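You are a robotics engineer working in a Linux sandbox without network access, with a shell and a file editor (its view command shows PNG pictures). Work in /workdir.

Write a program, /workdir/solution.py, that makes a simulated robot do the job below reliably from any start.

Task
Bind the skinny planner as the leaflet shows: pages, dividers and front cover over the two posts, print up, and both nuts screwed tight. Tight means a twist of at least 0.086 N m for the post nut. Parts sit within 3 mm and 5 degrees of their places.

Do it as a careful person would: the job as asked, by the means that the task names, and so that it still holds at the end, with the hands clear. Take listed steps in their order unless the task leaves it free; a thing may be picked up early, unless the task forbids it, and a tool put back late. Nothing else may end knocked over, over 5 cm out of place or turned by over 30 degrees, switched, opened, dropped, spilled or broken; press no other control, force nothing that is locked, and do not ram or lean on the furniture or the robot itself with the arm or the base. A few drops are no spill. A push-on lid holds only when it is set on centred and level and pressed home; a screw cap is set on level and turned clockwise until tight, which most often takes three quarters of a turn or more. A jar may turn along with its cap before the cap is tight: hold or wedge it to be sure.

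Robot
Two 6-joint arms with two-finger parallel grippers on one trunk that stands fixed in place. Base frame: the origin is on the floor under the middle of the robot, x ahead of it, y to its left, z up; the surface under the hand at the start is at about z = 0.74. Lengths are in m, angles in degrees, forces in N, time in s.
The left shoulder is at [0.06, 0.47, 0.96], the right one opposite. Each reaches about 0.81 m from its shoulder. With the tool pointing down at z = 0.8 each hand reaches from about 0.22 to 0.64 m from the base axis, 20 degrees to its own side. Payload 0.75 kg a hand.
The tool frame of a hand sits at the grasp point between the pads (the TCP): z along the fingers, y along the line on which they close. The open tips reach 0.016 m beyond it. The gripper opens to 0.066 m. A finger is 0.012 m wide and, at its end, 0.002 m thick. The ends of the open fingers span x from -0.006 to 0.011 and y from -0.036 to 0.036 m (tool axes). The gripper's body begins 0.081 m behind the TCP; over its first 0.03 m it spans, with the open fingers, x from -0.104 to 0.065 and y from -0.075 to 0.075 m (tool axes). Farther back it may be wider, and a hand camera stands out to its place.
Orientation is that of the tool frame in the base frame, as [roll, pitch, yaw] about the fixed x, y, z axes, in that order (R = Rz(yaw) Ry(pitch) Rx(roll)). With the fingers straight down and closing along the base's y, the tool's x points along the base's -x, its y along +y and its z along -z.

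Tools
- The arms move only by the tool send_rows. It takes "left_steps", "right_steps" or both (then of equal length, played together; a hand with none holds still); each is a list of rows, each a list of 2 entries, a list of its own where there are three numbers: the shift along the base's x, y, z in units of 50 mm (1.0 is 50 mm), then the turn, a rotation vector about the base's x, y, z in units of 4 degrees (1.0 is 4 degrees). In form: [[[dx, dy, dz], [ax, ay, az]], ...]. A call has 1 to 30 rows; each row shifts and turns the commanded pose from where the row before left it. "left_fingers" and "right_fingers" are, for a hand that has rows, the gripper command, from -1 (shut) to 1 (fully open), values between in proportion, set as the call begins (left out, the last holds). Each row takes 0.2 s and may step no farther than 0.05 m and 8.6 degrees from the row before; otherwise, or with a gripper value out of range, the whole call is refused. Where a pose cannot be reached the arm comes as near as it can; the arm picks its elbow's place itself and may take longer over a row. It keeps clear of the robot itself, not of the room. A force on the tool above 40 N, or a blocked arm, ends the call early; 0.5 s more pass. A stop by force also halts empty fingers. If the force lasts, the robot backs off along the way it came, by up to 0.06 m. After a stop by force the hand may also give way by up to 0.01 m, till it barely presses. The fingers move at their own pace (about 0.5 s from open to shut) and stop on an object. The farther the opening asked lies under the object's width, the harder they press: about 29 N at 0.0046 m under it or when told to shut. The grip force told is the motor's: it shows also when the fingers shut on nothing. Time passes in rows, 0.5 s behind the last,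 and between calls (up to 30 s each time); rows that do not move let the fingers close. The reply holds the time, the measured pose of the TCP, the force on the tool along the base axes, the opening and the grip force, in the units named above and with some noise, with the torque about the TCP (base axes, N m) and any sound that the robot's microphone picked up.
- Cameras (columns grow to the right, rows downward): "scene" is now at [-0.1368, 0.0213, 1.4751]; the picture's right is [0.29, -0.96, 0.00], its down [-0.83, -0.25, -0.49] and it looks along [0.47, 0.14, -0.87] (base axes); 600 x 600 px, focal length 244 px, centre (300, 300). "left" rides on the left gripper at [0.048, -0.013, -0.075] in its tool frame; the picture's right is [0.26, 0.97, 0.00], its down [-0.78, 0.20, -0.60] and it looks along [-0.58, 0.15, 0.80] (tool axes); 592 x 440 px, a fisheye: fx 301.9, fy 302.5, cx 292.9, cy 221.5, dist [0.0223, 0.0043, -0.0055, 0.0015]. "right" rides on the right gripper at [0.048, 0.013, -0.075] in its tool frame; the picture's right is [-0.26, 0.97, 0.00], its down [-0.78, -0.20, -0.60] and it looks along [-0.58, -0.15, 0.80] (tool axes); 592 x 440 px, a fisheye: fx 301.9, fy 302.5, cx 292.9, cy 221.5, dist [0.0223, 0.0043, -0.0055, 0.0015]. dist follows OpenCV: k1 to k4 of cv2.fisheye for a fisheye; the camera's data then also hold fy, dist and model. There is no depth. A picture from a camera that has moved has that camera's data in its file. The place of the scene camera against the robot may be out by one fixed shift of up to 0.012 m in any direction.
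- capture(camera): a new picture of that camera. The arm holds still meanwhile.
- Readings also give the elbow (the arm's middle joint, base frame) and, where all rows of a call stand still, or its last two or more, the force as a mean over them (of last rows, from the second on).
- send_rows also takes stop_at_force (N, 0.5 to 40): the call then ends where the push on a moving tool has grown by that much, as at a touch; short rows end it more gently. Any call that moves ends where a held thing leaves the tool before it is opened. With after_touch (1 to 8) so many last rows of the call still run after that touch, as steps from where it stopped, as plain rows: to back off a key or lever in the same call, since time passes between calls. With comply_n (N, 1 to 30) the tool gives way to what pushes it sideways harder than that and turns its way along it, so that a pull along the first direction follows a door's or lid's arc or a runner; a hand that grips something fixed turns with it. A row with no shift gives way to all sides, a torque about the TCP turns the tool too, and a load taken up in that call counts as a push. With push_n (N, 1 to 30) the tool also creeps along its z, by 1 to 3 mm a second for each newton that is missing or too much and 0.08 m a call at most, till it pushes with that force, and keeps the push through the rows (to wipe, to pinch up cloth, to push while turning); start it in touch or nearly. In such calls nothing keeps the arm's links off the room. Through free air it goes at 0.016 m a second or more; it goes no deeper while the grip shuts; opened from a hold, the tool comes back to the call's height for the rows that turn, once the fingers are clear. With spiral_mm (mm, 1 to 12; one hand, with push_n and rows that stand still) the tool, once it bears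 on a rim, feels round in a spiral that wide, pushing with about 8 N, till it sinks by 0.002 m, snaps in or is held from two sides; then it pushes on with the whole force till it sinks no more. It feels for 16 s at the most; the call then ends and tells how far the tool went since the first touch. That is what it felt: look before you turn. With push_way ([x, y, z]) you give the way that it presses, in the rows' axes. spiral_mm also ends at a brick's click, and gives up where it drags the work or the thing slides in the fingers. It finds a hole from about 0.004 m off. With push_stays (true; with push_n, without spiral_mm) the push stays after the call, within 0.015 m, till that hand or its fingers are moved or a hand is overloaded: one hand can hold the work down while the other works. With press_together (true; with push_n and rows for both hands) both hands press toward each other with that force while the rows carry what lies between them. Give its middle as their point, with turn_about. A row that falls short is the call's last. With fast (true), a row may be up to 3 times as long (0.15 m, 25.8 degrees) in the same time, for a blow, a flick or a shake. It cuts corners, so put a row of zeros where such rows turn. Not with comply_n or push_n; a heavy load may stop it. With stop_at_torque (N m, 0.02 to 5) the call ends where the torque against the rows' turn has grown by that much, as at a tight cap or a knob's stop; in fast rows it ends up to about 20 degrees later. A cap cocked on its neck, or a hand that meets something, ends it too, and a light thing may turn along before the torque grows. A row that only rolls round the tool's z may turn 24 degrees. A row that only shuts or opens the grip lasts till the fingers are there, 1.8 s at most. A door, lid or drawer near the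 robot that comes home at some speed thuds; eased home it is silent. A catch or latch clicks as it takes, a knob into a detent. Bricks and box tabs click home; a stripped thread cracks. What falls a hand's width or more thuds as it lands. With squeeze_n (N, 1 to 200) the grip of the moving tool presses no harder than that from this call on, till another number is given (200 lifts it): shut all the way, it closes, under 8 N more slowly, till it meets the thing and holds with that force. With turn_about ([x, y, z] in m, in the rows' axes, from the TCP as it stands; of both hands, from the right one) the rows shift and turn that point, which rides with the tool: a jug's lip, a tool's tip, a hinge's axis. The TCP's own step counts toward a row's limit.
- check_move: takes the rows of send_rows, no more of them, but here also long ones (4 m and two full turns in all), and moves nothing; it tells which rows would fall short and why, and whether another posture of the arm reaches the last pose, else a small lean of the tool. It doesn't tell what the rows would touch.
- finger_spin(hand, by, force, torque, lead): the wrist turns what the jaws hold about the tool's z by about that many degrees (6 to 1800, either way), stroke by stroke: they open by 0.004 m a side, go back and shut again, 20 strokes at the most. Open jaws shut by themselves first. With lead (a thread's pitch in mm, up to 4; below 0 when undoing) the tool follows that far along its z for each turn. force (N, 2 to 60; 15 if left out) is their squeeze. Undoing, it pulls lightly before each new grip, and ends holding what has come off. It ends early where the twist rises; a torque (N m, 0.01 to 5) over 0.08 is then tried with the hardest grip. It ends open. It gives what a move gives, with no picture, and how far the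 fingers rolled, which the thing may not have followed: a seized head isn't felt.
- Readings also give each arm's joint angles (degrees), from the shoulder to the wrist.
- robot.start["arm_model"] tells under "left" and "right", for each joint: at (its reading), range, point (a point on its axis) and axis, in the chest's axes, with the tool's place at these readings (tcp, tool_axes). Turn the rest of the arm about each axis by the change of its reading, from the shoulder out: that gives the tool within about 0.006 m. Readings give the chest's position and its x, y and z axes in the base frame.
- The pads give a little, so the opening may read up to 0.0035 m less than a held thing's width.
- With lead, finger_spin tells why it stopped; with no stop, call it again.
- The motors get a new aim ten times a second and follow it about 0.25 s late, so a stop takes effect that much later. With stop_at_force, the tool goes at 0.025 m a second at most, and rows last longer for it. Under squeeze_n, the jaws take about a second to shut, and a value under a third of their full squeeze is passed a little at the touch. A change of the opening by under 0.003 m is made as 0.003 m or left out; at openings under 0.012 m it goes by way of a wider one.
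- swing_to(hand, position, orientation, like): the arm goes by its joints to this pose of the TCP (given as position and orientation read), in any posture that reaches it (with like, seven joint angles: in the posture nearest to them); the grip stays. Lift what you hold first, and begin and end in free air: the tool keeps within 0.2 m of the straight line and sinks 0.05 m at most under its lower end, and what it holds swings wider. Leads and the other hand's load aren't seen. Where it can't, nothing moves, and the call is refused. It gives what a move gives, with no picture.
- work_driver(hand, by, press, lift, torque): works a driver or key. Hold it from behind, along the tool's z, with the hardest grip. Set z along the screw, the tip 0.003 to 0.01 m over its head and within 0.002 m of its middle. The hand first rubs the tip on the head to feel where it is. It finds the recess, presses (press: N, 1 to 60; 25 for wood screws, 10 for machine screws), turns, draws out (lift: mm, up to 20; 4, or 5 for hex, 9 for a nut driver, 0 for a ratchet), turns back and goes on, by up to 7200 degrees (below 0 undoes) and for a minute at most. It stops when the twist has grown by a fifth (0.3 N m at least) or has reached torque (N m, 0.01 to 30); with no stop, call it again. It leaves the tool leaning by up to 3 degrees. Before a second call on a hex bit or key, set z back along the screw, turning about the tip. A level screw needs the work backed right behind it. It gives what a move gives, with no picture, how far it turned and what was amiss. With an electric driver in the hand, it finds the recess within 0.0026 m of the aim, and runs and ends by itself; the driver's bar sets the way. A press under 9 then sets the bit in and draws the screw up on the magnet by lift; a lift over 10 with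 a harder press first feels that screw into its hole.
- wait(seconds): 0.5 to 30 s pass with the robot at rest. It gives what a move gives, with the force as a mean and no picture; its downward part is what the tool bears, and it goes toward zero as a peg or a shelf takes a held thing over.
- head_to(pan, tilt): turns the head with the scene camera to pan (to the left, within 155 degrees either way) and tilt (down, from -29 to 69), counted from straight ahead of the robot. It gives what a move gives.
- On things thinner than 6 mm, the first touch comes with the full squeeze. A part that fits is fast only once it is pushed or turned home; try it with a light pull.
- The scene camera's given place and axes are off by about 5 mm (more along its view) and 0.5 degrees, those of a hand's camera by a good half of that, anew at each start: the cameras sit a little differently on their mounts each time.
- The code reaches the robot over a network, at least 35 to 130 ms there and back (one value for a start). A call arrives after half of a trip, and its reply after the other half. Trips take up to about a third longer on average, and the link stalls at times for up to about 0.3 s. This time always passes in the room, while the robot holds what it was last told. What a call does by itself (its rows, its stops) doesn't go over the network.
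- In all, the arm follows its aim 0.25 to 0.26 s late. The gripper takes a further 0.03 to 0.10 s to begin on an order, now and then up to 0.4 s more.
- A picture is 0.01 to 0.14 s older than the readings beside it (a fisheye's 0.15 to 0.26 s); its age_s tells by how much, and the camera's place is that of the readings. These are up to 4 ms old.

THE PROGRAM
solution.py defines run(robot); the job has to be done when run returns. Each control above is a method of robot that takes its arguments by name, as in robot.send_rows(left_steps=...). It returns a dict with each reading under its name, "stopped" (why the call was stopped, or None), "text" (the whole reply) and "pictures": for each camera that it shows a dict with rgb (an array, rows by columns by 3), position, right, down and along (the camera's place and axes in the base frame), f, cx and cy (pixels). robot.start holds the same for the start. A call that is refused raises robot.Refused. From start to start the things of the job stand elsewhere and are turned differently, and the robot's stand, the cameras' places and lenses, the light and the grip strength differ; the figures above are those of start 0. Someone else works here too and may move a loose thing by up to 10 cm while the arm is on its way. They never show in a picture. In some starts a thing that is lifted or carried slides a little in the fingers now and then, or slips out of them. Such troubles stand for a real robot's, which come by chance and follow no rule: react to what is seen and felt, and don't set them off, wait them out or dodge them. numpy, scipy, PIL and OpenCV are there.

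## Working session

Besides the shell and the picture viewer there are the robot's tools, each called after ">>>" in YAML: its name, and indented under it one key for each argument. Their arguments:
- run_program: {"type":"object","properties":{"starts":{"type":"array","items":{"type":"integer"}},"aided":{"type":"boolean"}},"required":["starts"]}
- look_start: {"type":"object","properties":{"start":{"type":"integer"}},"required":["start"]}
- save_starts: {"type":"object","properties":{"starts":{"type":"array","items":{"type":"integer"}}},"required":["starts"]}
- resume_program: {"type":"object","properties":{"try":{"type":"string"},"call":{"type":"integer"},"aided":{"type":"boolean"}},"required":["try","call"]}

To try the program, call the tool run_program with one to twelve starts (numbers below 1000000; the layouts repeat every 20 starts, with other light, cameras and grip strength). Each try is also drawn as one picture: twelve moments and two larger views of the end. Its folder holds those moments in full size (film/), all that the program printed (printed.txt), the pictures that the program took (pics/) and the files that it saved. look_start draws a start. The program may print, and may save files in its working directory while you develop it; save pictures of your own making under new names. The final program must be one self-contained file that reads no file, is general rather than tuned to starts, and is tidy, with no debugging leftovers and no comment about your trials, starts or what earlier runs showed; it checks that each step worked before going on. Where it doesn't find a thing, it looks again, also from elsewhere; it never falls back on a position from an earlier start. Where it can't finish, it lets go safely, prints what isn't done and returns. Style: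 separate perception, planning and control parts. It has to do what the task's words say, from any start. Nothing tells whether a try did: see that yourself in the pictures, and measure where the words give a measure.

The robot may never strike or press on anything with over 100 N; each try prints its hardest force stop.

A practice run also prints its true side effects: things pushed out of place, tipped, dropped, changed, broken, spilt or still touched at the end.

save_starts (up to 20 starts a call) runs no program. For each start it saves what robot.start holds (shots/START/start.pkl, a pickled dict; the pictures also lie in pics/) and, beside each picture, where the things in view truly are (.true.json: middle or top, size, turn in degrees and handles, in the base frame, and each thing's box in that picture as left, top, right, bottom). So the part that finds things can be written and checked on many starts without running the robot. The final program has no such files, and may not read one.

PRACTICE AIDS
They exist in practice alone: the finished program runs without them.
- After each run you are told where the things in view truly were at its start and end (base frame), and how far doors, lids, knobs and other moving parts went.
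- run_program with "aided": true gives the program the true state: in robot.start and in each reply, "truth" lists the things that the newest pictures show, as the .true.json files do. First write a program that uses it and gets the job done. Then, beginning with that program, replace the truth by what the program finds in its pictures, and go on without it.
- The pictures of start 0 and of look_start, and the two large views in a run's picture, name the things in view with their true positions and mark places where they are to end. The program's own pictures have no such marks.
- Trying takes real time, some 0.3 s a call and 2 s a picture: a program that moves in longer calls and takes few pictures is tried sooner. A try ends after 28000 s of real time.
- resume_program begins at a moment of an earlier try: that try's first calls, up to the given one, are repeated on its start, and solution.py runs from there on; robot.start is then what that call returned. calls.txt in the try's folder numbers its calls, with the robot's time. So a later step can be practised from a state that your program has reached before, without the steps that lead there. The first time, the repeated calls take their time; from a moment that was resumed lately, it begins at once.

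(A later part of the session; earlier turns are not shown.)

```bash
cd /workdir && cat dev/lab.py dev/x8.py
```

```text
import pickle,time
np.set_printoptions(precision=2,suppress=True,linewidth=200)
NAMES={'back cover':'back cover','note pages':'note page block','teal divider':'teal tab divider','week pages':'week page block','orange divider':'orange tab divider','month pages':'month page block','front cover':'striped front cover'}
U=np.r_[[1e3]*3,[1/DEG]*3]
def show(T): return '%s %s'%(np.round(T[:3,3]*1e3,1),np.round(Rotation.from_matrix(T[:3,:3]).as_euler('xyz',degrees=True),2))
def truth_place(reply,part):
    t=[t for t in reply['truth'] if t['name']==NAMES[part.name]][0]
    return flat_pose(*t['centre'][:2],t['foot_top_z'][0]+part.thickness,(t['yaw']+90)*DEG)

def at_z(T,z):
    T=T.copy(); T[2,3]=z; return T
def travel(arm,goal,z=.83,**k):
    T=arm.tool; z=max(z,goal[2,3])
    arm.move(*([at_z(T,z)] if T[2,3]<z-.01 else []),at_z(goal,z),goal,**k)
def report(arm,goal,tag=''):
    r=arm.reply
    print('%-10s t=%.1f'%(tag,r['time']),'err',difference(arm.tool,goal)*U,'F',r[arm.hand+'_wrist_force'],'w',arm.opening,r[arm.hand+'_gripper_force'],r['stopped'] or '',[l for l in r['text'].split('\n') if not l.startswith(('left','right','chest','head','time','truth'))])
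def sight(arm,pic,part,guess,wide=True):
    cands=[guess]
    if wide:
        x,y=guess[:2,3]
        cands+=[p for _,p in search(pic,pic.pose,part,guess[2,3],(x-.1,x+.1,y-.1,y+.1),.002,yaw_of(guess)+np.arange(-8,9,4)*DEG,count=1)]
    fits=[fit_edges(pic,part.edges,inverse(pic.pose)@c,[5*MM]*3+[2*DEG]*3,(12,8,5,3,2,2)) for c in cands]
    f=max(fits,key=lambda f:f.support); print('   sight',part.name,'%.2f %.2f'%(f.support,f.visible),show(pic.pose@f.pose))
    return f
def calibrate(arm,part,guess):
    lm=Landmark(guess,guess[2,3],.5*MM)
    for k,(dx,dy,z) in enumerate([(-.03,-.03,.82),(.02,.03,.80),(0,0,.79)]):
        travel(arm,at_z(lm.place@shift(dx,dy)@DOWN,z),z=.80,rest=3)
        pic=arm.look()
        if k==0:
            arm.model.mount,s=fit_mount(pic,arm.model.mount,arm.opening); print('mount',show(arm.model.mount),s); pic.pose=arm.model.camera(arm.angles)
        f=sight(arm,pic,part,lm.place); arm.model.learn(lm,arm.angles,f); print('   errors',arm.model.errors[:6]/DEG,show(lm.place))
    return lm
def observe(arm,part,guess,hs=.5*MM,wide=True):
    travel(arm,guess@shift(0,0,.04)@DOWN,rest=3)
    f=sight(arm,arm.look(),part,guess,wide)
    lm=Landmark(levelled(arm.model.camera(arm.angles)@f.pose),guess[2,3],hs); arm.model.learn(lm,arm.angles,f)
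    return lm
def held(arm,part,grip):
    pic=arm.look(); C=arm.model.camera_in_tool()
    f=max([fit_edges(pic,part.edges,inverse(C)@shift(dx,0,0)@inverse(grip),[3*MM]*3+[2*DEG]*3,(12,8,5,3,2,2)) for dx in (0,.003,-.003)],key=lambda f:f.support)
    g=inverse(C@f.pose); print('   held','%.2f %.2f'%(f.support,f.visible),show(g@DOWN)); return g
def pick(arm,part,place,below=2*MM,squeeze=15):
    grip=shift(0,0,TIP_DEPTH-part.thickness-below)@DOWN
    arm.move(place@shift(0,0,.012)@grip,pace=.008); report(arm,place@shift(0,0,.012)@grip,'above')
    arm.move(place@grip,pace=.003,rest=1); report(arm,place@grip,'down')
    grip=inverse(place)@arm.tool
    arm.grip(0,squeeze); report(arm,place@grip,'shut')
    arm.move(at_z(arm.tool,arm.tool[2,3]+.03),pace=.01,rest=2)
    return held(arm,part,grip)
def insert(arm,part,grip,base,top,off=(0,0),tol=.45*MM):
    """base: posts' frame at post top; top: z of the stack's top"""
    at=base@shift(off[0],off[1],part.thickness)
    q=arm.model.reach(at@grip); dz=arm.model.forward(q)[1][2,1]
    hover=lambda h:q+np.eye(6)[1]*h/dz
    def miss():
        a=arm.angles.copy(); a[1]+=((at@grip)[2,3]-arm.tool[2,3])/dz
        return (carry(arm.model.tool(a)@inverse(grip),POSTS)-carry(at,POSTS))
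    travel(arm,at@shift(0,0,.025)@grip)
    for k in range(10):
        arm.run_up(hover(7*MM if k==0 else 3*MM),1 if k<2 else .5)
        m=miss(); h=(arm.tool[2,3]-(at@grip)[2,3])
        print('   settle',k,m[:,:2].ravel()*1e3,'h %.1f'%(h*1e3),(arm.angles-hover(7*MM if k==0 else 3*MM))/DEG)
        if np.linalg.norm(m[:,:2],axis=1).max()<tol and h>.7*MM: break
    a0=arm.angles.copy()
    arm.follow([a0+np.eye(6)[1]*(-(h+5*MM)*s)/dz for s in np.linspace(.2,1,5)],2,0)
    report(arm,at@grip,'pushed'); print('   joints moved',(arm.angles-a0)/DEG)
    g2=held(arm,part,grip)
    end=at_z(at,top+part.thickness)@grip
    arm.move(end,pace=.003,rest=2,trust=0); report(arm,end,'bottom')
    g2=held(arm,part,grip)
    arm.grip(FULL_OPENING)
    arm.move(at_z(arm.tool,.80),pace=.008,rest=3)
def post_edges(eye,R=2.55,r=1.6,ch=1.8):
    edges=[]
    for post in POSTS:
        away=(post-eye)[:2]/eye[2]; bearing=np.arctan2(away[1],away[0])
        for a in bearing+np.linspace(-80,80,13)*DEG:
            out=np.array([np.cos(a),np.sin(a),0])
            rad,z=max([(R,-ch),(r,0)],key=lambda c:c[0]+c[1]*(away@out[:2]))
            edges.append([*(post+(out*rad+[0,0,z])*MM),-out[1],out[0],0,*out,0,0])
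        for a in bearing+np.array([-90,90])*DEG:
            out=np.array([np.cos(a),np.sin(a),0])
            edges+=[[*(post+(out*R+[0,0,z])*MM),0,0,1,*out,0,0] for z in np.linspace(-ch,-7,6)]
    return np.array(edges)
def posts(arm,part,guess):
    travel(arm,guess@shift(0,0,.04)@DOWN,z=.80,rest=3); pic=arm.look()
    f=sight(arm,pic,part,guess,False)
    lm=Landmark(levelled(pic.pose@f.pose),guess[2,3],.5*MM); arm.model.learn(lm,arm.angles,f)
    cam=arm.model.camera(arm.angles); W=levelled(cam@f.pose); W[2,3]+=.775-guess[2,3]
    T=inverse(cam)@W; E=post_edges(inverse(T)[:3,3])
    g=max([fit_edges(pic,E,T@shift(dx,dy),[1*MM,1*MM,.05*MM,1e-4,1e-4,1*DEG],(3,2,2)) for dx,dy in [(0,0),(.0006,0),(-.0006,0),(0,.0006),(0,-.0006)]],key=lambda f:f.support)
    print('   posts %.2f'%g.support,(carry(inverse(T)@g.pose,POSTS)-POSTS)[:,:2].ravel()*1e3,show(cam@g.pose))
    return levelled(cam@g.pose)
NUT=Part('nut',10*MM,[],np.vstack([circle_edges(0,0,7.5,0,36),circle_edges(0,0,2.75,-1,14)]))
def nut_sight(pic,guess,r=.02,zs=.5*MM):
    x,y,z=guess[:3,3]; im,sh=top_view(pic,pic.pose,z,(x-r,x+r,y-r,y+r),.0005)
    b=np.log((np.maximum(im[...,0],0)+10)/(np.maximum(im[...,2],0)+10))*sh
    g=np.hypot(*np.meshgrid(np.arange(-24,25),np.arange(-24,25)))*.5
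    ring=((g<7)&(g>3)).astype(np.float32); out=((g>8)&(g<12)|(g<2.3)).astype(np.float32)
    s=cv2.filter2D(b.astype(np.float32),-1,ring/ring.sum()-out/out.sum()); i,j=np.unravel_index(s.argmax(),s.shape)
    G=flat_pose(x-r+i*.0005,y-r+j*.0005,z,yaw_of(guess))
    f=fit_edges(pic,NUT.edges,inverse(pic.pose)@G,[2*MM,2*MM,zs,1e-3,1e-3,1e-4],(4,3,2,2))
    print('   nut %.2f %.2f %.2f'%(s.max(),f.support,f.visible),show(G),show(pic.pose@f.pose)); return pic.pose@f.pose
def pick_nut(arm,guess,yaw=0):
    for h in (.05,.035):
        travel(arm,flat_pose(*guess[:3,3],yaw)@shift(0,0,h)@DOWN,z=.80,rest=3)
        guess=levelled(nut_sight(arm.look(),guess))
    place=flat_pose(*guess[:2,3],.756,yaw); grip=shift(.003,0,TIP_DEPTH-.008)@DOWN
    arm.grip(.035)
    arm.move(place@shift(0,0,.012)@grip,pace=.008); report(arm,place@shift(0,0,.012)@grip,'above')
    arm.move(place@grip,pace=.003,rest=1); report(arm,place@grip,'down')
    arm.grip(0,15); report(arm,place@grip,'shut'); grip=inverse(place)@arm.tool; grip[1,3]=0
    arm.move(at_z(arm.tool,.81),pace=.01,rest=3)
    pic=arm.look(); W=nut_sight(pic,arm.tool@inverse(grip),.006,1*MM)
    g=inverse(pose((arm.tool@inverse(grip))[:3,:3],W[:3,3]))@arm.tool; print('   grip',show(grip@DOWN),show(g@DOWN)); return g
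def set_on(arm,at,grip,pts,depth,tol=.45*MM):
    q=arm.model.reach(at@grip); dz=arm.model.forward(q)[1][2,1]
    hover=lambda h:q+np.eye(6)[1]*h/dz
    def miss():
        a=arm.angles.copy(); a[1]+=((at@grip)[2,3]-arm.tool[2,3])/dz
        return (carry(arm.model.tool(a)@inverse(grip),pts)-carry(at,pts))
    travel(arm,at@shift(0,0,.025)@grip,z=.82)
    for k in range(14):
        arm.run_up(hover(7*MM if k==0 else 3*MM),[1,.6,.4][min(k,2)])
        m=miss(); h=(arm.tool[2,3]-(at@grip)[2,3])
        print('   settle',k,m[:,:2].ravel()*1e3,'h %.1f'%(h*1e3),(arm.angles-hover(7*MM if k==0 else 3*MM))/DEG)
        if np.linalg.norm(m[:,:2],axis=1).max()<tol and h>.7*MM: break
    a0=arm.angles.copy()
    arm.follow([a0+np.eye(6)[1]*(-(h+depth)*s)/dz for s in np.linspace(.2,1,5)],2,0)
    report(arm,at@grip,'pushed'); print('   joints moved',(arm.angles-a0)/DEG)
ArmModel.SPREAD[12:15]=1*MM
NUT_OUT=circle_edges(0,0,7.3,0,60,wall=10*MM)
def precise(arm,goal,tol=.6*MM,ztol=1*MM):
    q=arm.model.reach(goal)
    for k in range(10):
        arm.run_up(q,[1,.6,.4][min(k,2)]); e=difference(arm.tool,goal); print('   precise',k,e*U)
        if np.linalg.norm(e[:2])<tol and abs(e[2])<ztol: break
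def held_nut(arm,grip):
    pic=arm.look(); C=arm.model.camera_in_tool()
    f=fit_edges(pic,NUT_OUT,inverse(C)@inverse(grip),[1*MM,1*MM,.3*MM,1e-3,1e-3,1e-4],(6,4,3,2,2))
    g=inverse(C@f.pose); print('   held nut %.2f %.2f'%(f.support,f.visible),show(grip@DOWN),show(g@DOWN)); return g
def tell(arm,ref,tag):
    report(arm,ref,tag); print('      torque',arm.reply['left_wrist_torque'],'j6 %.1f lag %.2f'%(arm.angles[5]/DEG,(arm.aim-arm.angles)[5]/DEG))
    r=arm.robot.capture(camera='left'); print('      ',[(t['name'],t['centre'],t['yaw'],t['tilt']) for t in r.get('truth',[]) if ('nut' in t['name'] and t['centre'][1]>.1) or 'back' in t['name']])
def spin(arm,by,rest=2,**k):
    aim=arm.aim.copy(); n=int(abs(by)/(20*DEG))+1
    return arm.send([aim+np.eye(6)[5]*by*min(s,n)/n for s in range(1,n+1+rest)],**k)
KJ=np.array([200,200,200,40,40,40.])
def push(arm,F): return -F*arm.chain.forward(arm.angles)[1][2]/KJ
def brief(arm,ref,tag,truth=True):
    r=arm.reply; s='%-9s t=%.0f'%(tag,r['time'])+' %s F %s Tz %.2f w %.4f j6 %.1f %s'%(np.round(difference(arm.tool,ref)*U,1)[:5],r.get('left_mean force',r['left_wrist_force']),r['left_wrist_torque'][2],arm.opening,arm.angles[5]/DEG,(r['stopped'] or '')[:18])
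    if truth: s+=str([(t['centre'],t['yaw'],t['tilt']) for t in arm.robot.capture(camera='left').get('truth',[]) if ('nut' in t['name'] and t['centre'][1]>.1) or 'back' in t['name']])
    print(s)
def run(robot):
    L=Arm(robot,'left'); st=robot.start; e=np.eye(6)[5]
    lm=calibrate(L,BACK_COVER,truth_place(st,BACK_COVER))
    t=[t for t in st['truth'] if 'nut' in t['name'] and t['centre'][1]>.2][0]
    off=lm.place[:3,3]-truth_place(st,BACK_COVER)[:3,3]
    guess=flat_pose(t['centre'][0]+off[0],t['centre'][1]+off[1],.756,0)
    travel(L,flat_pose(*guess[:3,3],0)@shift(0,0,.04)@DOWN,z=.80,rest=3)
    guess=levelled(nut_sight(L.look(),guess))
    place=flat_pose(*guess[:2,3],.756,0); grip=shift(0,0,TIP_DEPTH-.007)@DOWN
    L.grip(.035); L.move(place@shift(0,0,.012)@grip,pace=.008)
    precise(L,place@grip,1.2*MM); grip=inverse(place)@L.tool
    L.grip(0,200); grip[1,3]=0
    L.move(at_z(L.tool,.81),pace=.01)
    yaw=100*DEG
    at=lm.place@shift(*POSTS[0]); at=flat_pose(*at[:2,3],.785,yaw)
    travel(L,at@shift(.0,0,.03)@grip,z=.81,rest=3); pic=L.look()
    f=sight(L,pic,BACK_COVER,lm.place,False); L.model.learn(lm,L.angles,f)
    grip=held_nut(L,grip)
    at=lm.place@shift(*POSTS[0]); at=flat_pose(*at[:2,3],.785,yaw)
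    set_on(L,at,grip,np.array([[0,0,-.010]]),5*MM,tol=.5*MM); ref=at@grip; brief(L,ref,'set')
    top=pose(at[:3,:3],L.tool[:3,3]-[0,0,0])@DOWN; top[2,3]=.781+TIP_DEPTH-.0065
    total=0; F=10; stops=0
    for k in range(16):
        q=L.model.reach(shift(0,0,-min(total/360*.7,4.2)*MM)@top); base=q+L.bias
        if k: L.send([L.aim]*1+[base+(L.aim-base)[5]*e*(1-s/12) for s in range(0,13)],left_fingers=-.25); L.bias+=.3*(q-L.angles)*[1,1,1,1,1,0]; brief(L,ref,'back',False)
        L.send([base]*2+[base+push(L,F)]*3,left_fingers=-1.); brief(L,ref,'press %.0f'%F,False)
        F=np.clip(F+.6*(11-L.reply['left_mean force'][2]),5,18)
        slow=total>5.2*360; by=min(270,5.25*360-total) if not slow else 120; n=int(by/(5 if slow else 22.5)+.99); a=L.angles[5]; aim=L.aim.copy()
        tq=[.06,.09,.09,.12,.15,.15][min(stops,5)] if slow else .09
        ok=L.send([aim-e*by*DEG*s/n for s in range(1,n+1)]+[aim-e*by*DEG]*2,stop_at_torque=tq)
        total+=(a-L.angles[5])/DEG; brief(L,ref,'turn %.0f %.0f tq%.2f'%(total,(a-L.angles[5])/DEG,tq))
        if slow and (not ok or total>6.2*360): stops+=1
        if stops>4: break
        L.send([base+e*(L.angles[5]-q[5])])
    L.grip(.026); brief(L,ref,'open')
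```

```bash
cd /workdir && cat dev/load.py dev/build.py dev/rec.py dev/mont.py; cat layouts.txt
```

```text
import json,glob,pickle,sys,os
for _f in sorted(glob.glob('/workdir/src/*.py')): exec(compile(open(_f).read(),_f,'exec'))
from scipy.optimize import least_squares
np.set_printoptions(precision=2,suppress=True,linewidth=200)
def load(p):
    d=json.load(open(p.replace('.png','.json'))); d['rgb']=cv2.imread(p)[:,:,::-1].copy(); return Picture(d)
def toolT(r,h): return pose(Rotation.from_euler('xyz',r[h+'_orientation'],degrees=True).as_matrix(),r[h+'_position'])
def show(T): return '%s %s'%(np.round(T[:3,3]*1e3,1),np.round(Rotation.from_matrix(T[:3,:3]).as_euler('xyz',degrees=True),2))
def overlay(pic,T,M,im=None,k=2,col=(255,0,0)):
    if im is None: im=cv2.resize(pic.image.clip(0,255).astype(np.uint8),None,fx=k,fy=k,interpolation=cv2.INTER_CUBIC)
    for u in pic.project(carry(T,edge_points(M,T))): cv2.circle(im,tuple(np.round((u+.5)*k-.5).astype(int)),0,col,2)
    return im
def tile(ims,cols,out='/workdir/m.png'):
    h=max(i.shape[0] for i in ims); w=max(i.shape[1] for i in ims)
    W=np.zeros((h*((len(ims)+cols-1)//cols),w*cols,3),np.uint8)
    for k,i in enumerate(ims): W[(k//cols)*h:(k//cols)*h+i.shape[0],(k%cols)*w:(k%cols)*w+i.shape[1]]=i.clip(0,255)
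    cv2.imwrite(out,W[:,:,::-1])
def rect(pic,T,xr,yr,res,z=0):
    X,Y=np.meshgrid(np.arange(xr[0],xr[1],res),np.arange(yr[1],yr[0],-res))
    return pic.sample(pic.project(carry(T,np.stack([X,Y,np.full_like(X,z)],-1)))).clip(0,255).astype(np.uint8)
def readlog(run):
    out=[]
    with open(f'/workdir/runs/{run}/log.pkl','rb') as f:
        while True:
            try: out.append(pickle.load(f))
            except EOFError: return out
NAMES={'back cover':'back cover','note pages':'note page block','teal divider':'teal tab divider','week pages':'week page block','orange divider':'orange tab divider','month pages':'month page block','front cover':'striped front cover'}
def truth(s,cam='scene'): return json.load(open(f'/workdir/shots/{s}/pics/000_{cam}.true.json'))['things']
def start(s): return pickle.load(open(f'/workdir/shots/{s}/start.pkl','rb'))
def true_place(T,part):
    t=[t for t in T if t['name']==NAMES[part.name]]
    return flat_pose(*t[0]['centre'][:2],t[0]['foot_top_z'][0]+part.thickness,(t[0]['yaw']+90)*DEG) if t else None
def all_truth(s):
    T=[]
    for c in ('scene','left','right'):
        for t in truth(s,c):
            if not any(u['name']==t['name'] and np.hypot(*np.subtract(u['centre'],t['centre'])[:2])<.02 for u in T): T.append(t)
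    return T
import sys,glob
s='\n\n'.join(open(f).read().strip('\n')+'\n' for f in sorted(glob.glob('/workdir/src/*.py')))
for f in sys.argv[1:]: s+='\n\n'+open(f).read()
open('/workdir/solution.py','w').write(s); compile(s,'solution.py','exec'); print(len(s.splitlines()),'lines')
import pickle as _pickle
class Recorder:
    def __init__(s,robot):
        s._r=robot; s.start=robot.start; s.Refused=robot.Refused; s._f=open('log.pkl','wb'); s._put(('start',{},robot.start))
    def _put(s,x): _pickle.dump(x,s._f); s._f.flush()
    def __getattr__(s,name):
        def call(**k):
            try: r=getattr(s._r,name)(**k)
            except s.Refused as e: s._put((name,k,'Refused '+str(e))); raise
            s._put((name,k,r)); return r
        return call
_run=run
def run(robot): _run(Recorder(robot))
import sys,glob
from PIL import Image, ImageDraw
def mont(files,out='m.png',cols=3,scale=1.0,crop=None):
    ims=[Image.open(f).convert('RGB') for f in files]
    if crop: ims=[i.crop(crop) for i in ims]
    w,h=max(i.width for i in ims),max(i.height for i in ims); w=int(w*scale);h=int(h*scale)
    W=Image.new('RGB',(cols*w,((len(ims)+cols-1)//cols)*h))
    for k,(i,f) in enumerate(zip(ims,files)):
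        i=i.resize((int(i.width*scale),int(i.height*scale)),Image.LANCZOS); ImageDraw.Draw(i).text((3,3),f.split('/')[-1],fill=(255,255,0))
        W.paste(i,((k%cols)*w,(k//cols)*h))
    W.save(out)
if __name__=='__main__':
    d=sys.argv[1]; cols=int(sys.argv[2]); sc=float(sys.argv[3])
    fs=[glob.glob(f'{d}/pics/{int(n):03d}_*.png')[0] for n in sys.argv[4:]]
    mont(fs,'/workdir/m.png',cols,sc)
== 0 [0.4291, 0.3023, 0.9967] [0.3349, -0.1109, 1.0422] [16.9, 60.8] [-0.1368  0.0213  1.4751] 244.0 [0.0, 0.0001, 0.9601] [0.06, 0.47, 0.0]
     month page block [0.327, 0.601, 0.76] [0.056, 0.117, 0.005] -92.0
     note page block [0.325, 0.515, 0.76] [0.056, 0.117, 0.005] -92.0
     page tray [0.31, 0.515, 0.749] [0.26, 0.28, 0.018] -92.0
     week page block [0.322, 0.429, 0.76] [0.056, 0.117, 0.005] -92.0
     post nut [0.227, 0.422, 0.751] [0.015, 0.015, 0.01] -62.0
     back cover [0.342, 0.254, 0.757] [0.056, 0.117, 0.035] -20.0
     planner leaflet [0.645, 0.236, 0.873] [0.42, 0.193, 0.265] -100.0
     orange tab divider [0.358, 0.031, 0.759] [0.056, 0.128, 0.003] -95.0
     post nut [0.241, -0.046, 0.751] [0.015, 0.015, 0.01] 85.0
     cover tray [0.33, -0.053, 0.749] [0.26, 0.28, 0.018] -95.0
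     striped front cover [0.345, -0.055, 0.759] [0.056, 0.117, 0.003] -95.0
     teal tab divider [0.344, -0.141, 0.759] [0.056, 0.128, 0.003] -95.0
     folded teal t-shirt [0.53, -0.405, 0.771] [0.189, 0.229, 0.021] -89.0
== 1 [0.4208, 0.2562, 0.9832] [0.3341, -0.1127, 1.0268] [23.8, 47.4] [-0.1249  0.0363  1.4942] 237.1 [-0.0, 0.0002, 0.96] [0.06, 0.47, 0.0]
     month page block [0.398, 0.657, 0.76] [0.056, 0.117, 0.005] -97.0
     page tray [0.372, 0.573, 0.749] [0.26, 0.28, 0.018] -97.0
     note page block [0.387, 0.571, 0.76] [0.056, 0.117, 0.005] -97.0
     post nut [0.286, 0.523, 0.751] [0.015, 0.015, 0.01] -22.0
     week page block [0.377, 0.486, 0.76] [0.056, 0.117, 0.005] -97.0
     planner leaflet [0.686, 0.274, 0.873] [0.42, 0.193, 0.265] -82.0
     back cover [0.439, 0.24, 0.757] [0.056, 0.117, 0.035] 125.0
     orange tab divider [0.376, 0.049, 0.759] [0.056, 0.128, 0.003] -87.0
     post nut [0.287, -0.033, 0.751] [0.015, 0.015, 0.01] 138.0
     striped front cover [0.375, -0.037, 0.759] [0.056, 0.117, 0.003] -87.0
     cover tray [0.36, -0.038, 0.749] [0.26, 0.28, 0.018] -87.0
     teal tab divider [0.385, -0.123, 0.759] [0.056, 0.128, 0.003] -87.0
     folded teal t-shirt [0.59, -0.351, 0.75] [0.189, 0.229, 0.021] -91.0
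     folded teal t-shirt [0.58, -0.355, 0.771] [0.189, 0.229, 0.021] -89.0
== 2 [0.325, 0.1392, 1.0289] [0.3257, -0.1359, 1.0332] [18.3, 57.4] [-0.133   0.0245  1.4796] 252.9 [-0.0002, -0.0, 0.9601] [0.06, 0.47, 0.0]
     month page block [0.323, 0.573, 0.76] [0.056, 0.117, 0.005] -88.0
     note page block [0.326, 0.487, 0.76] [0.056, 0.117, 0.005] -88.0
     page tray [0.311, 0.486, 0.749] [0.26, 0.28, 0.018] -88.0
     post nut [0.241, 0.453, 0.751] [0.015, 0.015, 0.01] 52.0
     week page block [0.329, 0.401, 0.76] [0.056, 0.117, 0.005] -88.0
     planner leaflet [0.634, 0.226, 0.873] [0.42, 0.193, 0.265] -85.0
     back cover [0.419, 0.195, 0.757] [0.056, 0.117, 0.035] -165.0
     orange tab divider [0.371, 0.026, 0.759] [0.056, 0.128, 0.003] -93.0
     post nut [0.255, -0.053, 0.751] [0.015, 0.015, 0.01] 87.0
     cover tray [0.345, -0.058, 0.749] [0.26, 0.28, 0.018] -93.0
     striped front cover [0.36, -0.059, 0.759] [0.056, 0.117, 0.003] -93.0
     teal tab divider [0.361, -0.145, 0.759] [0.056, 0.128, 0.003] -93.0
     folded teal t-shirt [0.54, -0.401, 0.75] [0.189, 0.229, 0.021] -91.0
     folded teal t-shirt [0.53, -0.405, 0.771] [0.189, 0.229, 0.021] -89.0
== 3 [0.3191, 0.1538, 1.0572] [0.3166, -0.157, 1.0458] [12.6, 48.1] [-0.1201  0.0195  1.4932] 247.4 [0.0, 0.0, 0.9601] [0.06, 0.47, 0.0]
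     month page block [0.39, 0.576, 0.76] [0.056, 0.117, 0.005] -91.0
     note page block [0.388, 0.49, 0.76] [0.056, 0.117, 0.005] -91.0
     post nut [0.294, 0.419, 0.751] [0.015, 0.015, 0.01] 158.0
     week page block [0.387, 0.404, 0.76] [0.056, 0.117, 0.005] -91.0
     back cover [0.391, 0.192, 0.757] [0.056, 0.117, 0.035] -122.0
     planner leaflet [0.664, 0.165, 0.873] [0.42, 0.193, 0.265] -86.0
     orange tab divider [0.389, 0.008, 0.759] [0.056, 0.128, 0.003] -82.0
     striped front cover [0.395, -0.078, 0.759] [0.056, 0.117, 0.003] -82.0
     cover tray [0.38, -0.08, 0.749] [0.26, 0.28, 0.018] -82.0
     post nut [0.291, -0.093, 0.751] [0.015, 0.015, 0.01] 98.0
     teal tab divider [0.412, -0.163, 0.759] [0.056, 0.128, 0.003] -82.0
== 4 [0.3298, 0.1274, 1.0414] [0.3548, -0.2196, 0.9821] [13.0, 58.8] [-0.1329  0.0171  1.4777] 301.4 [-0.0003, 0.0001, 0.96] [0.06, 0.47, 0.0]
     month page block [0.394, 0.516, 0.76] [0.056, 0.117, 0.005] -88.0
     note page block [0.397, 0.43, 0.76] [0.056, 0.117, 0.005] -88.0
     page tray [0.382, 0.43, 0.749] [0.26, 0.28, 0.018] -88.0
     post nut [0.282, 0.386, 0.751] [0.015, 0.015, 0.01] 23.0
     week page block [0.399, 0.344, 0.76] [0.056, 0.117, 0.005] -88.0
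     planner leaflet [0.677, 0.181, 0.873] [0.42, 0.193, 0.265] -91.0
     back cover [0.448, 0.162, 0.757] [0.056, 0.117, 0.035] -100.0
     orange tab divider [0.379, -0.039, 0.759] [0.056, 0.128, 0.003] -83.0
     striped front cover [0.384, -0.125, 0.759] [0.056, 0.117, 0.003] -83.0
     cover tray [0.369, -0.126, 0.749] [0.26, 0.28, 0.018] -83.0
     post nut [0.279, -0.137, 0.751] [0.015, 0.015, 0.01] 97.0
     teal tab divider [0.399, -0.21, 0.759] [0.056, 0.128, 0.003] -83.0
     folded teal t-shirt [0.59, -0.45, 0.75] [0.189, 0.229, 0.021] -91.0
     folded teal t-shirt [0.58, -0.454, 0.771] [0.189, 0.229, 0.021] -89.0
== 5 [0.3605, 0.2117, 1.0495] [0.3371, -0.1018, 1.0264] [23.5, 45.3] [-0.1226  0.0366  1.4975] 245.0 [0.0, 0.0001, 0.96] [0.06, 0.47, 0.0]
     month page block [0.44, 0.575, 0.76] [0.056, 0.117, 0.005] -90.0
     note page block [0.44, 0.489, 0.76] [0.056, 0.117, 0.005] -90.0
     post nut [0.335, 0.489, 0.751] [0.015, 0.015, 0.01] 90.0
     page tray [0.425, 0.489, 0.749] [0.26, 0.28, 0.018] -90.0
     week page block [0.44, 0.403, 0.76] [0.056, 0.117, 0.005] -90.0
     back cover [0.461, 0.265, 0.757] [0.056, 0.117, 0.035] 32.0
     planner leaflet [0.734, 0.23, 0.873] [0.42, 0.193, 0.265] -87.0
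     orange tab divider [0.441, 0.02, 0.759] [0.056, 0.128, 0.003] -95.0
     post nut [0.324, -0.057, 0.751] [0.015, 0.015, 0.01] 85.0
     cover tray [0.413, -0.064, 0.749] [0.26, 0.28, 0.018] -95.0
     striped front cover [0.428, -0.065, 0.759] [0.056, 0.117, 0.003] -95.0
     teal tab divider [0.427, -0.151, 0.759] [0.056, 0.128, 0.003] -95.0
== 6 [0.3419, 0.3264, 1.0457] [0.2867, -0.0219, 1.0725] [17.0, 60.5] [-0.1365  0.0216  1.4754] 225.1 [-0.0, 0.0001, 0.9602] [0.06, 0.47, 0.0]
     month page block [0.34, 0.684, 0.76] [0.056, 0.117, 0.005] -82.0
     note page block [0.352, 0.599, 0.76] [0.056, 0.117, 0.005] -82.0
     page tray [0.337, 0.597, 0.749] [0.26, 0.28, 0.018] -82.0
     post nut [0.249, 0.57, 0.751] [0.015, 0.015, 0.01] -76.0
     week page block [0.363, 0.514, 0.76] [0.056, 0.117, 0.005] -82.0
     back cover [0.334, 0.305, 0.757] [0.056, 0.117, 0.035] -89.0
     planner leaflet [0.643, 0.263, 0.873] [0.42, 0.193, 0.265] -83.0
     orange tab divider [0.355, 0.068, 0.759] [0.056, 0.128, 0.003] -88.0
     striped front cover [0.352, -0.018, 0.759] [0.056, 0.117, 0.003] -88.0
     cover tray [0.337, -0.018, 0.749] [0.26, 0.28, 0.018] -88.0
     post nut [0.264, -0.038, 0.751] [0.015, 0.015, 0.01] 110.0
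     teal tab divider [0.36, -0.104, 0.759] [0.056, 0.128, 0.003] -88.0
== 7 [0.4047, 0.3547, 0.9804] [0.3483, -0.0431, 0.9677] [19.1, 56.6] [-0.1324  0.0258  1.4806] 254.6 [0.0001, 0.0002, 0.9601] [0.06, 0.47, 0.0]
     month page block [0.406, 0.595, 0.76] [0.056, 0.117, 0.005] -87.0
     note page block [0.41, 0.509, 0.76] [0.056, 0.117, 0.005] -87.0
     page tray [0.395, 0.509, 0.749] [0.26, 0.28, 0.018] -87.0
     week page block [0.413, 0.424, 0.76] [0.056, 0.117, 0.005] -87.0
     post nut [0.313, 0.419, 0.751] [0.015, 0.015, 0.01] 38.0
     planner leaflet [0.657, 0.283, 0.873] [0.42, 0.193, 0.265] -89.0
     back cover [0.446, 0.244, 0.757] [0.056, 0.117, 0.035] -100.0
     orange tab divider [0.401, 0.114, 0.759] [0.056, 0.128, 0.003] -95.0
     post nut [0.283, 0.039, 0.751] [0.015, 0.015, 0.01] 85.0
     cover tray [0.373, 0.031, 0.749] [0.26, 0.28, 0.018] -95.0
     striped front cover [0.388, 0.029, 0.759] [0.056, 0.117, 0.003] -95.0
     teal tab divider [0.385, -0.057, 0.759] [0.056, 0.128, 0.003] -95.0
     folded teal t-shirt [0.59, -0.351, 0.75] [0.189, 0.229, 0.021] -91.0
     folded teal t-shirt [0.58, -0.355, 0.771] [0.189, 0.229, 0.021] -89.0
== 8 [0.3547, 0.2943, 1.0493] [0.3453, -0.0655, 0.9843] [16.3, 60.1] [-0.1357  0.021   1.476 ] 288.7 [0.0001, -0.0002, 0.9601] [0.06, 0.47, 0.0]
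     month page block [0.352, 0.577, 0.76] [0.056, 0.117, 0.005] -89.0
     note page block [0.353, 0.491, 0.76] [0.056, 0.117, 0.005] -89.0
     page tray [0.338, 0.491, 0.749] [0.26, 0.28, 0.018] -89.0
     week page block [0.354, 0.405, 0.76] [0.056, 0.117, 0.005] -89.0
     post nut [0.252, 0.397, 0.751] [0.015, 0.015, 0.01] -167.0
     back cover [0.35, 0.26, 0.757] [0.056, 0.117, 0.035] -73.0
     planner leaflet [0.618, 0.238, 0.873] [0.42, 0.193, 0.265] -91.0
     orange tab divider [0.362, 0.074, 0.759] [0.056, 0.128, 0.003] -94.0
     post nut [0.246, -0.003, 0.751] [0.015, 0.015, 0.01] 86.0
     cover tray [0.335, -0.01, 0.749] [0.26, 0.28, 0.018] -94.0
     striped front cover [0.35, -0.011, 0.759] [0.056, 0.117, 0.003] -94.0
     teal tab divider [0.349, -0.097, 0.759] [0.056, 0.128, 0.003] -94.0
     folded teal t-shirt [0.53, -0.405, 0.771] [0.189, 0.229, 0.021] -89.0
== 9 [0.4125, 0.2468, 1.0233] [0.2726, -0.095, 1.0732] [22.6, 60.8] [-0.1393  0.0282  1.475 ] 259.3 [0.0001, -0.0, 0.9601] [0.06, 0.47, 0.0]
     month page block [0.391, 0.54, 0.76] [0.056, 0.117, 0.005] -90.0
     note page block [0.391, 0.454, 0.76] [0.056, 0.117, 0.005] -90.0
     page tray [0.376, 0.454, 0.749] [0.26, 0.28, 0.018] -90.0
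     post nut [0.271, 0.42, 0.751] [0.015, 0.015, 0.01] -90.0
     week page block [0.391, 0.368, 0.76] [0.056, 0.117, 0.005] -90.0
     planner leaflet [0.66, 0.222, 0.873] [0.42, 0.193, 0.265] -85.0
     back cover [0.38, 0.185, 0.757] [0.056, 0.117, 0.035] -117.0
     orange tab divider [0.411, 0.065, 0.759] [0.056, 0.128, 0.003] -90.0
     post nut [0.3, -0.02, 0.751] [0.015, 0.015, 0.01] 90.0
     striped front cover [0.405, -0.021, 0.759] [0.056, 0.117, 0.003] -90.0
     cover tray [0.39, -0.021, 0.749] [0.26, 0.28, 0.018] -90.0
     teal tab divider [0.41, -0.107, 0.759] [0.056, 0.128, 0.003] -90.0
== 10 [0.3415, 0.0891, 1.0135] [0.3433, -0.2801, 1.0011] [10.7, 47.9] [-0.1192  0.0165  1.4935] 292.0 [-0.0002, 0.0001, 0.96] [0.06, 0.47, 0.0]
     month page block [0.378, 0.536, 0.76] [0.056, 0.117, 0.005] -82.0
     note page block [0.391, 0.451, 0.76] [0.056, 0.117, 0.005] -82.0
     post nut [0.31, 0.418, 0.751] [0.015, 0.015, 0.01] -95.0
     week page block [0.404, 0.366, 0.76] [0.056, 0.117, 0.005] -82.0
     back cover [0.379, 0.146, 0.757] [0.056, 0.117, 0.035] 172.0
     planner leaflet [0.7, 0.136, 0.873] [0.42, 0.193, 0.265] -95.0
     orange tab divider [0.402, -0.086, 0.759] [0.056, 0.128, 0.003] -83.0
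     striped front cover [0.406, -0.172, 0.759] [0.056, 0.117, 0.003] -83.0
     cover tray [0.391, -0.174, 0.749] [0.26, 0.28, 0.018] -83.0
     post nut [0.302, -0.185, 0.751] [0.015, 0.015, 0.01] 97.0
     teal tab divider [0.422, -0.257, 0.759] [0.056, 0.128, 0.003] -83.0
     folded teal t-shirt [0.59, -0.501, 0.75] [0.189, 0.229, 0.021] -91.0
     folded teal t-shirt [0.58, -0.505, 0.771] [0.189, 0.229, 0.021] -89.0
== 11 [0.263, 0.1219, 1.0766] [0.3743, -0.1833, 0.9972] [20.0, 64.0] [-0.1424  0.0234  1.4711] 245.8 [0.0001, -0.0, 0.9601] [0.06, 0.47, 0.0]
     month page block [0.358, 0.531, 0.76] [0.056, 0.117, 0.005] -87.0
     note page block [0.362, 0.445, 0.76] [0.056, 0.117, 0.005] -87.0
     week page block [0.366, 0.359, 0.76] [0.056, 0.117, 0.005] -87.0
     post nut [0.277, 0.339, 0.751] [0.015, 0.015, 0.01] -152.0
     back cover [0.309, 0.19, 0.757] [0.056, 0.117, 0.035] 97.0
     orange tab divider [0.355, -0.044, 0.759] [0.056, 0.128, 0.003] -95.0
     post nut [0.238, -0.12, 0.751] [0.015, 0.015, 0.01] 85.0
     cover tray [0.327, -0.128, 0.749] [0.26, 0.28, 0.018] -95.0
     striped front cover [0.342, -0.129, 0.759] [0.056, 0.117, 0.003] -95.0
     teal tab divider [0.34, -0.215, 0.759] [0.056, 0.128, 0.003] -95.0
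     folded teal t-shirt [0.54, -0.45, 0.75] [0.189, 0.229, 0.021] -91.0
     folded teal t-shirt [0.53, -0.454, 0.771] [0.189, 0.229, 0.021] -89.0
== 12 [0.3215, 0.1483, 1.0023] [0.3261, -0.1354, 1.0177] [13.6, 63.5] [-0.1396  0.0164  1.4716] 239.6 [-0.0, -0.0, 0.96] [0.06, 0.47, 0.0]
     month page block [0.379, 0.496, 0.76] [0.056, 0.117, 0.005] -91.0
     note page block [0.377, 0.41, 0.76] [0.056, 0.117, 0.005] -91.0
     page tray [0.362, 0.41, 0.749] [0.26, 0.28, 0.018] -91.0
     post nut [0.29, 0.4, 0.751] [0.015, 0.015, 0.01] 108.0
     week page block [0.375, 0.324, 0.76] [0.056, 0.117, 0.005] -91.0
     back cover [0.406, 0.178, 0.757] [0.056, 0.117, 0.035] -63.0
     planner leaflet [0.686, 0.131, 0.873] [0.42, 0.193, 0.265] -88.0
     orange tab divider [0.424, -0.004, 0.759] [0.056, 0.128, 0.003] -93.0
     post nut [0.309, -0.084, 0.751] [0.015, 0.015, 0.01] 87.0
     striped front cover [0.414, -0.089, 0.759] [0.056, 0.117, 0.003] -93.0
     cover tray [0.399, -0.089, 0.749] [0.26, 0.28, 0.018] -93.0
     teal tab divider [0.415, -0.176, 0.759] [0.056, 0.128, 0.003] -93.0
== 13 [0.272, 0.0994, 1.0714] [0.3825, -0.2268, 1.0463] [13.2, 60.1] [-0.1347  0.017   1.476 ] 235.1 [0.0, -0.0, 0.96] [0.06, 0.47, 0.0]
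     month page block [0.416, 0.494, 0.76] [0.056, 0.117, 0.005] -89.0
     note page block [0.417, 0.408, 0.76] [0.056, 0.117, 0.005] -89.0
     post nut [0.317, 0.379, 0.751] [0.015, 0.015, 0.01] -133.0
     week page block [0.419, 0.322, 0.76] [0.056, 0.117, 0.005] -89.0
     back cover [0.404, 0.14, 0.757] [0.056, 0.117, 0.035] -134.0
     orange tab divider [0.398, -0.021, 0.759] [0.056, 0.128, 0.003] -87.0
     striped front cover [0.397, -0.107, 0.759] [0.056, 0.117, 0.003] -87.0
     cover tray [0.382, -0.108, 0.749] [0.26, 0.28, 0.018] -87.0
     post nut [0.293, -0.113, 0.751] [0.015, 0.015, 0.01] 93.0
     teal tab divider [0.408, -0.192, 0.759] [0.056, 0.128, 0.003] -87.0
     folded teal t-shirt [0.59, -0.451, 0.75] [0.189, 0.229, 0.021] -91.0
     folded teal t-shirt [0.58, -0.455, 0.771] [0.189, 0.229, 0.021] -89.0
== 14 [0.3264, 0.136, 1.0467] [0.3275, -0.1313, 1.0155] [13.8, 53.6] [-0.1266  0.0198  1.4849] 282.2 [0.0002, -0.0001, 0.9601] [0.06, 0.47, 0.0]
     month page block [0.338, 0.543, 0.76] [0.056, 0.117, 0.005] -81.0
     note page block [0.351, 0.458, 0.76] [0.056, 0.117, 0.005] -81.0
     page tray [0.336, 0.456, 0.749] [0.26, 0.28, 0.018] -81.0
     week page block [0.365, 0.374, 0.76] [0.056, 0.117, 0.005] -81.0
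     post nut [0.246, 0.371, 0.751] [0.015, 0.015, 0.01] -147.0
     back cover [0.301, 0.241, 0.757] [0.056, 0.117, 0.035] -95.0
     planner leaflet [0.613, 0.23, 0.873] [0.42, 0.193, 0.265] -90.0
     orange tab divider [0.356, -0.005, 0.759] [0.056, 0.128, 0.003] -84.0
     striped front cover [0.359, -0.091, 0.759] [0.056, 0.117, 0.003] -84.0
     cover tray [0.345, -0.093, 0.749] [0.26, 0.28, 0.018] -84.0
     post nut [0.255, -0.101, 0.751] [0.015, 0.015, 0.01] 96.0
     teal tab divider [0.374, -0.176, 0.759] [0.056, 0.128, 0.003] -84.0
     folded teal t-shirt [0.54, -0.401, 0.75] [0.189, 0.229, 0.021] -91.0
     folded teal t-shirt [0.53, -0.405, 0.771] [0.189, 0.229, 0.021] -89.0
== 15 [0.449, 0.2929, 0.9924] [0.3453, -0.0707, 1.0153] [21.6, 48.8] [-0.1249  0.0326  1.4921] 264.1 [-0.0, 0.0001, 0.9602] [0.06, 0.47, 0.0]
     month page block [0.352, 0.593, 0.76] [0.056, 0.117, 0.005] -89.0
     note page block [0.354, 0.507, 0.76] [0.056, 0.117, 0.005] -89.0
     page tray [0.339, 0.507, 0.749] [0.26, 0.28, 0.018] -89.0
     post nut [0.247, 0.426, 0.751] [0.015, 0.015, 0.01] 0.0
     week page block [0.356, 0.421, 0.76] [0.056, 0.117, 0.005] -89.0
     planner leaflet [0.626, 0.237, 0.873] [0.42, 0.193, 0.265] -96.0
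     back cover [0.367, 0.223, 0.757] [0.056, 0.117, 0.035] -94.0
     orange tab divider [0.366, 0.038, 0.759] [0.056, 0.128, 0.003] -91.0
     striped front cover [0.36, -0.048, 0.759] [0.056, 0.117, 0.003] -91.0
     cover tray [0.345, -0.048, 0.749] [0.26, 0.28, 0.018] -91.0
     post nut [0.241, -0.066, 0.751] [0.015, 0.015, 0.01] 13.0
     teal tab divider [0.364, -0.134, 0.759] [0.056, 0.128, 0.003] -91.0
== 16 [0.3753, 0.1842, 1.0153] [0.2806, -0.0682, 1.0683] [14.2, 57.5] [-0.1315  0.019   1.4794] 225.3 [0.0, -0.0, 0.96] [0.06, 0.47, 0.0]
     month page block [0.422, 0.53, 0.76] [0.056, 0.117, 0.005] -96.0
     page tray [0.398, 0.446, 0.749] [0.26, 0.28, 0.018] -96.0
     note page block [0.413, 0.445, 0.76] [0.056, 0.117, 0.005] -96.0
     post nut [0.3, 0.386, 0.751] [0.015, 0.015, 0.01] 20.0
     week page block [0.404, 0.359, 0.76] [0.056, 0.117, 0.005] -96.0
     back cover [0.418, 0.218, 0.757] [0.056, 0.117, 0.035] 32.0
     planner leaflet [0.678, 0.177, 0.873] [0.42, 0.193, 0.265] -92.0
     orange tab divider [0.396, 0.039, 0.759] [0.056, 0.128, 0.003] -94.0
     post nut [0.28, -0.039, 0.751] [0.015, 0.015, 0.01] 86.0
     cover tray [0.37, -0.045, 0.749] [0.26, 0.28, 0.018] -94.0
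     striped front cover [0.385, -0.046, 0.759] [0.056, 0.117, 0.003] -94.0
     teal tab divider [0.385, -0.132, 0.759] [0.056, 0.128, 0.003] -94.0
== 17 [0.3274, 0.1347, 1.0136] [0.3532, -0.2227, 1.0502] [10.5, 46.7] [-0.118   0.0164  1.4953] 281.5 [0.0, 0.0001, 0.96] [0.06, 0.47, 0.0]
     month page block [0.47, 0.472, 0.76] [0.056, 0.117, 0.005] -98.0
     post nut [0.354, 0.402, 0.751] [0.015, 0.015, 0.01] 82.0
     page tray [0.443, 0.389, 0.749] [0.26, 0.28, 0.018] -98.0
     note page block [0.458, 0.387, 0.76] [0.056, 0.117, 0.005] -98.0
     week page block [0.446, 0.302, 0.76] [0.056, 0.117, 0.005] -98.0
     back cover [0.413, 0.135, 0.757] [0.056, 0.117, 0.035] 41.0
     planner leaflet [0.719, 0.126, 0.873] [0.42, 0.193, 0.265] -91.0
     orange tab divider [0.441, -0.052, 0.759] [0.056, 0.128, 0.003] -88.0
     post nut [0.323, -0.125, 0.751] [0.015, 0.015, 0.01] 136.0
     striped front cover [0.438, -0.138, 0.759] [0.056, 0.117, 0.003] -88.0
     cover tray [0.423, -0.138, 0.749] [0.26, 0.28, 0.018] -88.0
     teal tab divider [0.447, -0.224, 0.759] [0.056, 0.128, 0.003] -88.0
== 18 [0.381, 0.3178, 0.9969] [0.3504, -0.0233, 0.9932] [21.3, 61.3] [-0.1393  0.0263  1.4744] 293.4 [0.0002, 0.0001, 0.9599] [0.06, 0.47, 0.0]
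     month page block [0.351, 0.608, 0.76] [0.056, 0.117, 0.005] -95.0
     page tray [0.329, 0.524, 0.749] [0.26, 0.28, 0.018] -95.0
     note page block [0.344, 0.522, 0.76] [0.056, 0.117, 0.005] -95.0
     week page block [0.336, 0.437, 0.76] [0.056, 0.117, 0.005] -95.0
     post nut [0.251, 0.413, 0.751] [0.015, 0.015, 0.01] 177.0
     planner leaflet [0.636, 0.291, 0.873] [0.42, 0.193, 0.265] -93.0
     back cover [0.358, 0.273, 0.757] [0.056, 0.117, 0.035] 101.0
     orange tab divider [0.339, 0.119, 0.759] [0.056, 0.128, 0.003] -83.0
     striped front cover [0.343, 0.033, 0.759] [0.056, 0.117, 0.003] -83.0
     post nut [0.248, 0.033, 0.751] [0.015, 0.015, 0.01] -97.0
     cover tray [0.328, 0.032, 0.749] [0.26, 0.28, 0.018] -83.0
     teal tab divider [0.358, -0.051, 0.759] [0.056, 0.128, 0.003] -83.0
     folded teal t-shirt [0.54, -0.351, 0.75] [0.189, 0.229, 0.021] -91.0
     folded teal t-shirt [0.53, -0.355, 0.771] [0.189, 0.229, 0.021] -89.0
== 19 [0.337, 0.1067, 1.0278] [0.3251, -0.1384, 1.008] [15.4, 52.1] [-0.1255  0.0224  1.487 ] 285.4 [-0.0001, -0.0001, 0.9601] [0.06, 0.47, 0.0]
     month page block [0.415, 0.584, 0.76] [0.056, 0.117, 0.005] -101.0
     post nut [0.296, 0.519, 0.751] [0.015, 0.015, 0.01] 79.0
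     note page block [0.399, 0.5, 0.76] [0.056, 0.117, 0.005] -101.0
     week page block [0.383, 0.415, 0.76] [0.056, 0.117, 0.005] -101.0
     planner leaflet [0.693, 0.175, 0.873] [0.42, 0.193, 0.265] -90.0
     back cover [0.351, 0.135, 0.757] [0.056, 0.117, 0.035] -24.0
     orange tab divider [0.429, -0.019, 0.759] [0.056, 0.128, 0.003] -92.0
     post nut [0.315, -0.101, 0.751] [0.015, 0.015, 0.01] 88.0
     cover tray [0.405, -0.104, 0.749] [0.26, 0.28, 0.018] -92.0
     striped front cover [0.42, -0.105, 0.759] [0.056, 0.117, 0.003] -92.0
     teal tab divider [0.422, -0.191, 0.759] [0.056, 0.128, 0.003] -92.0
```

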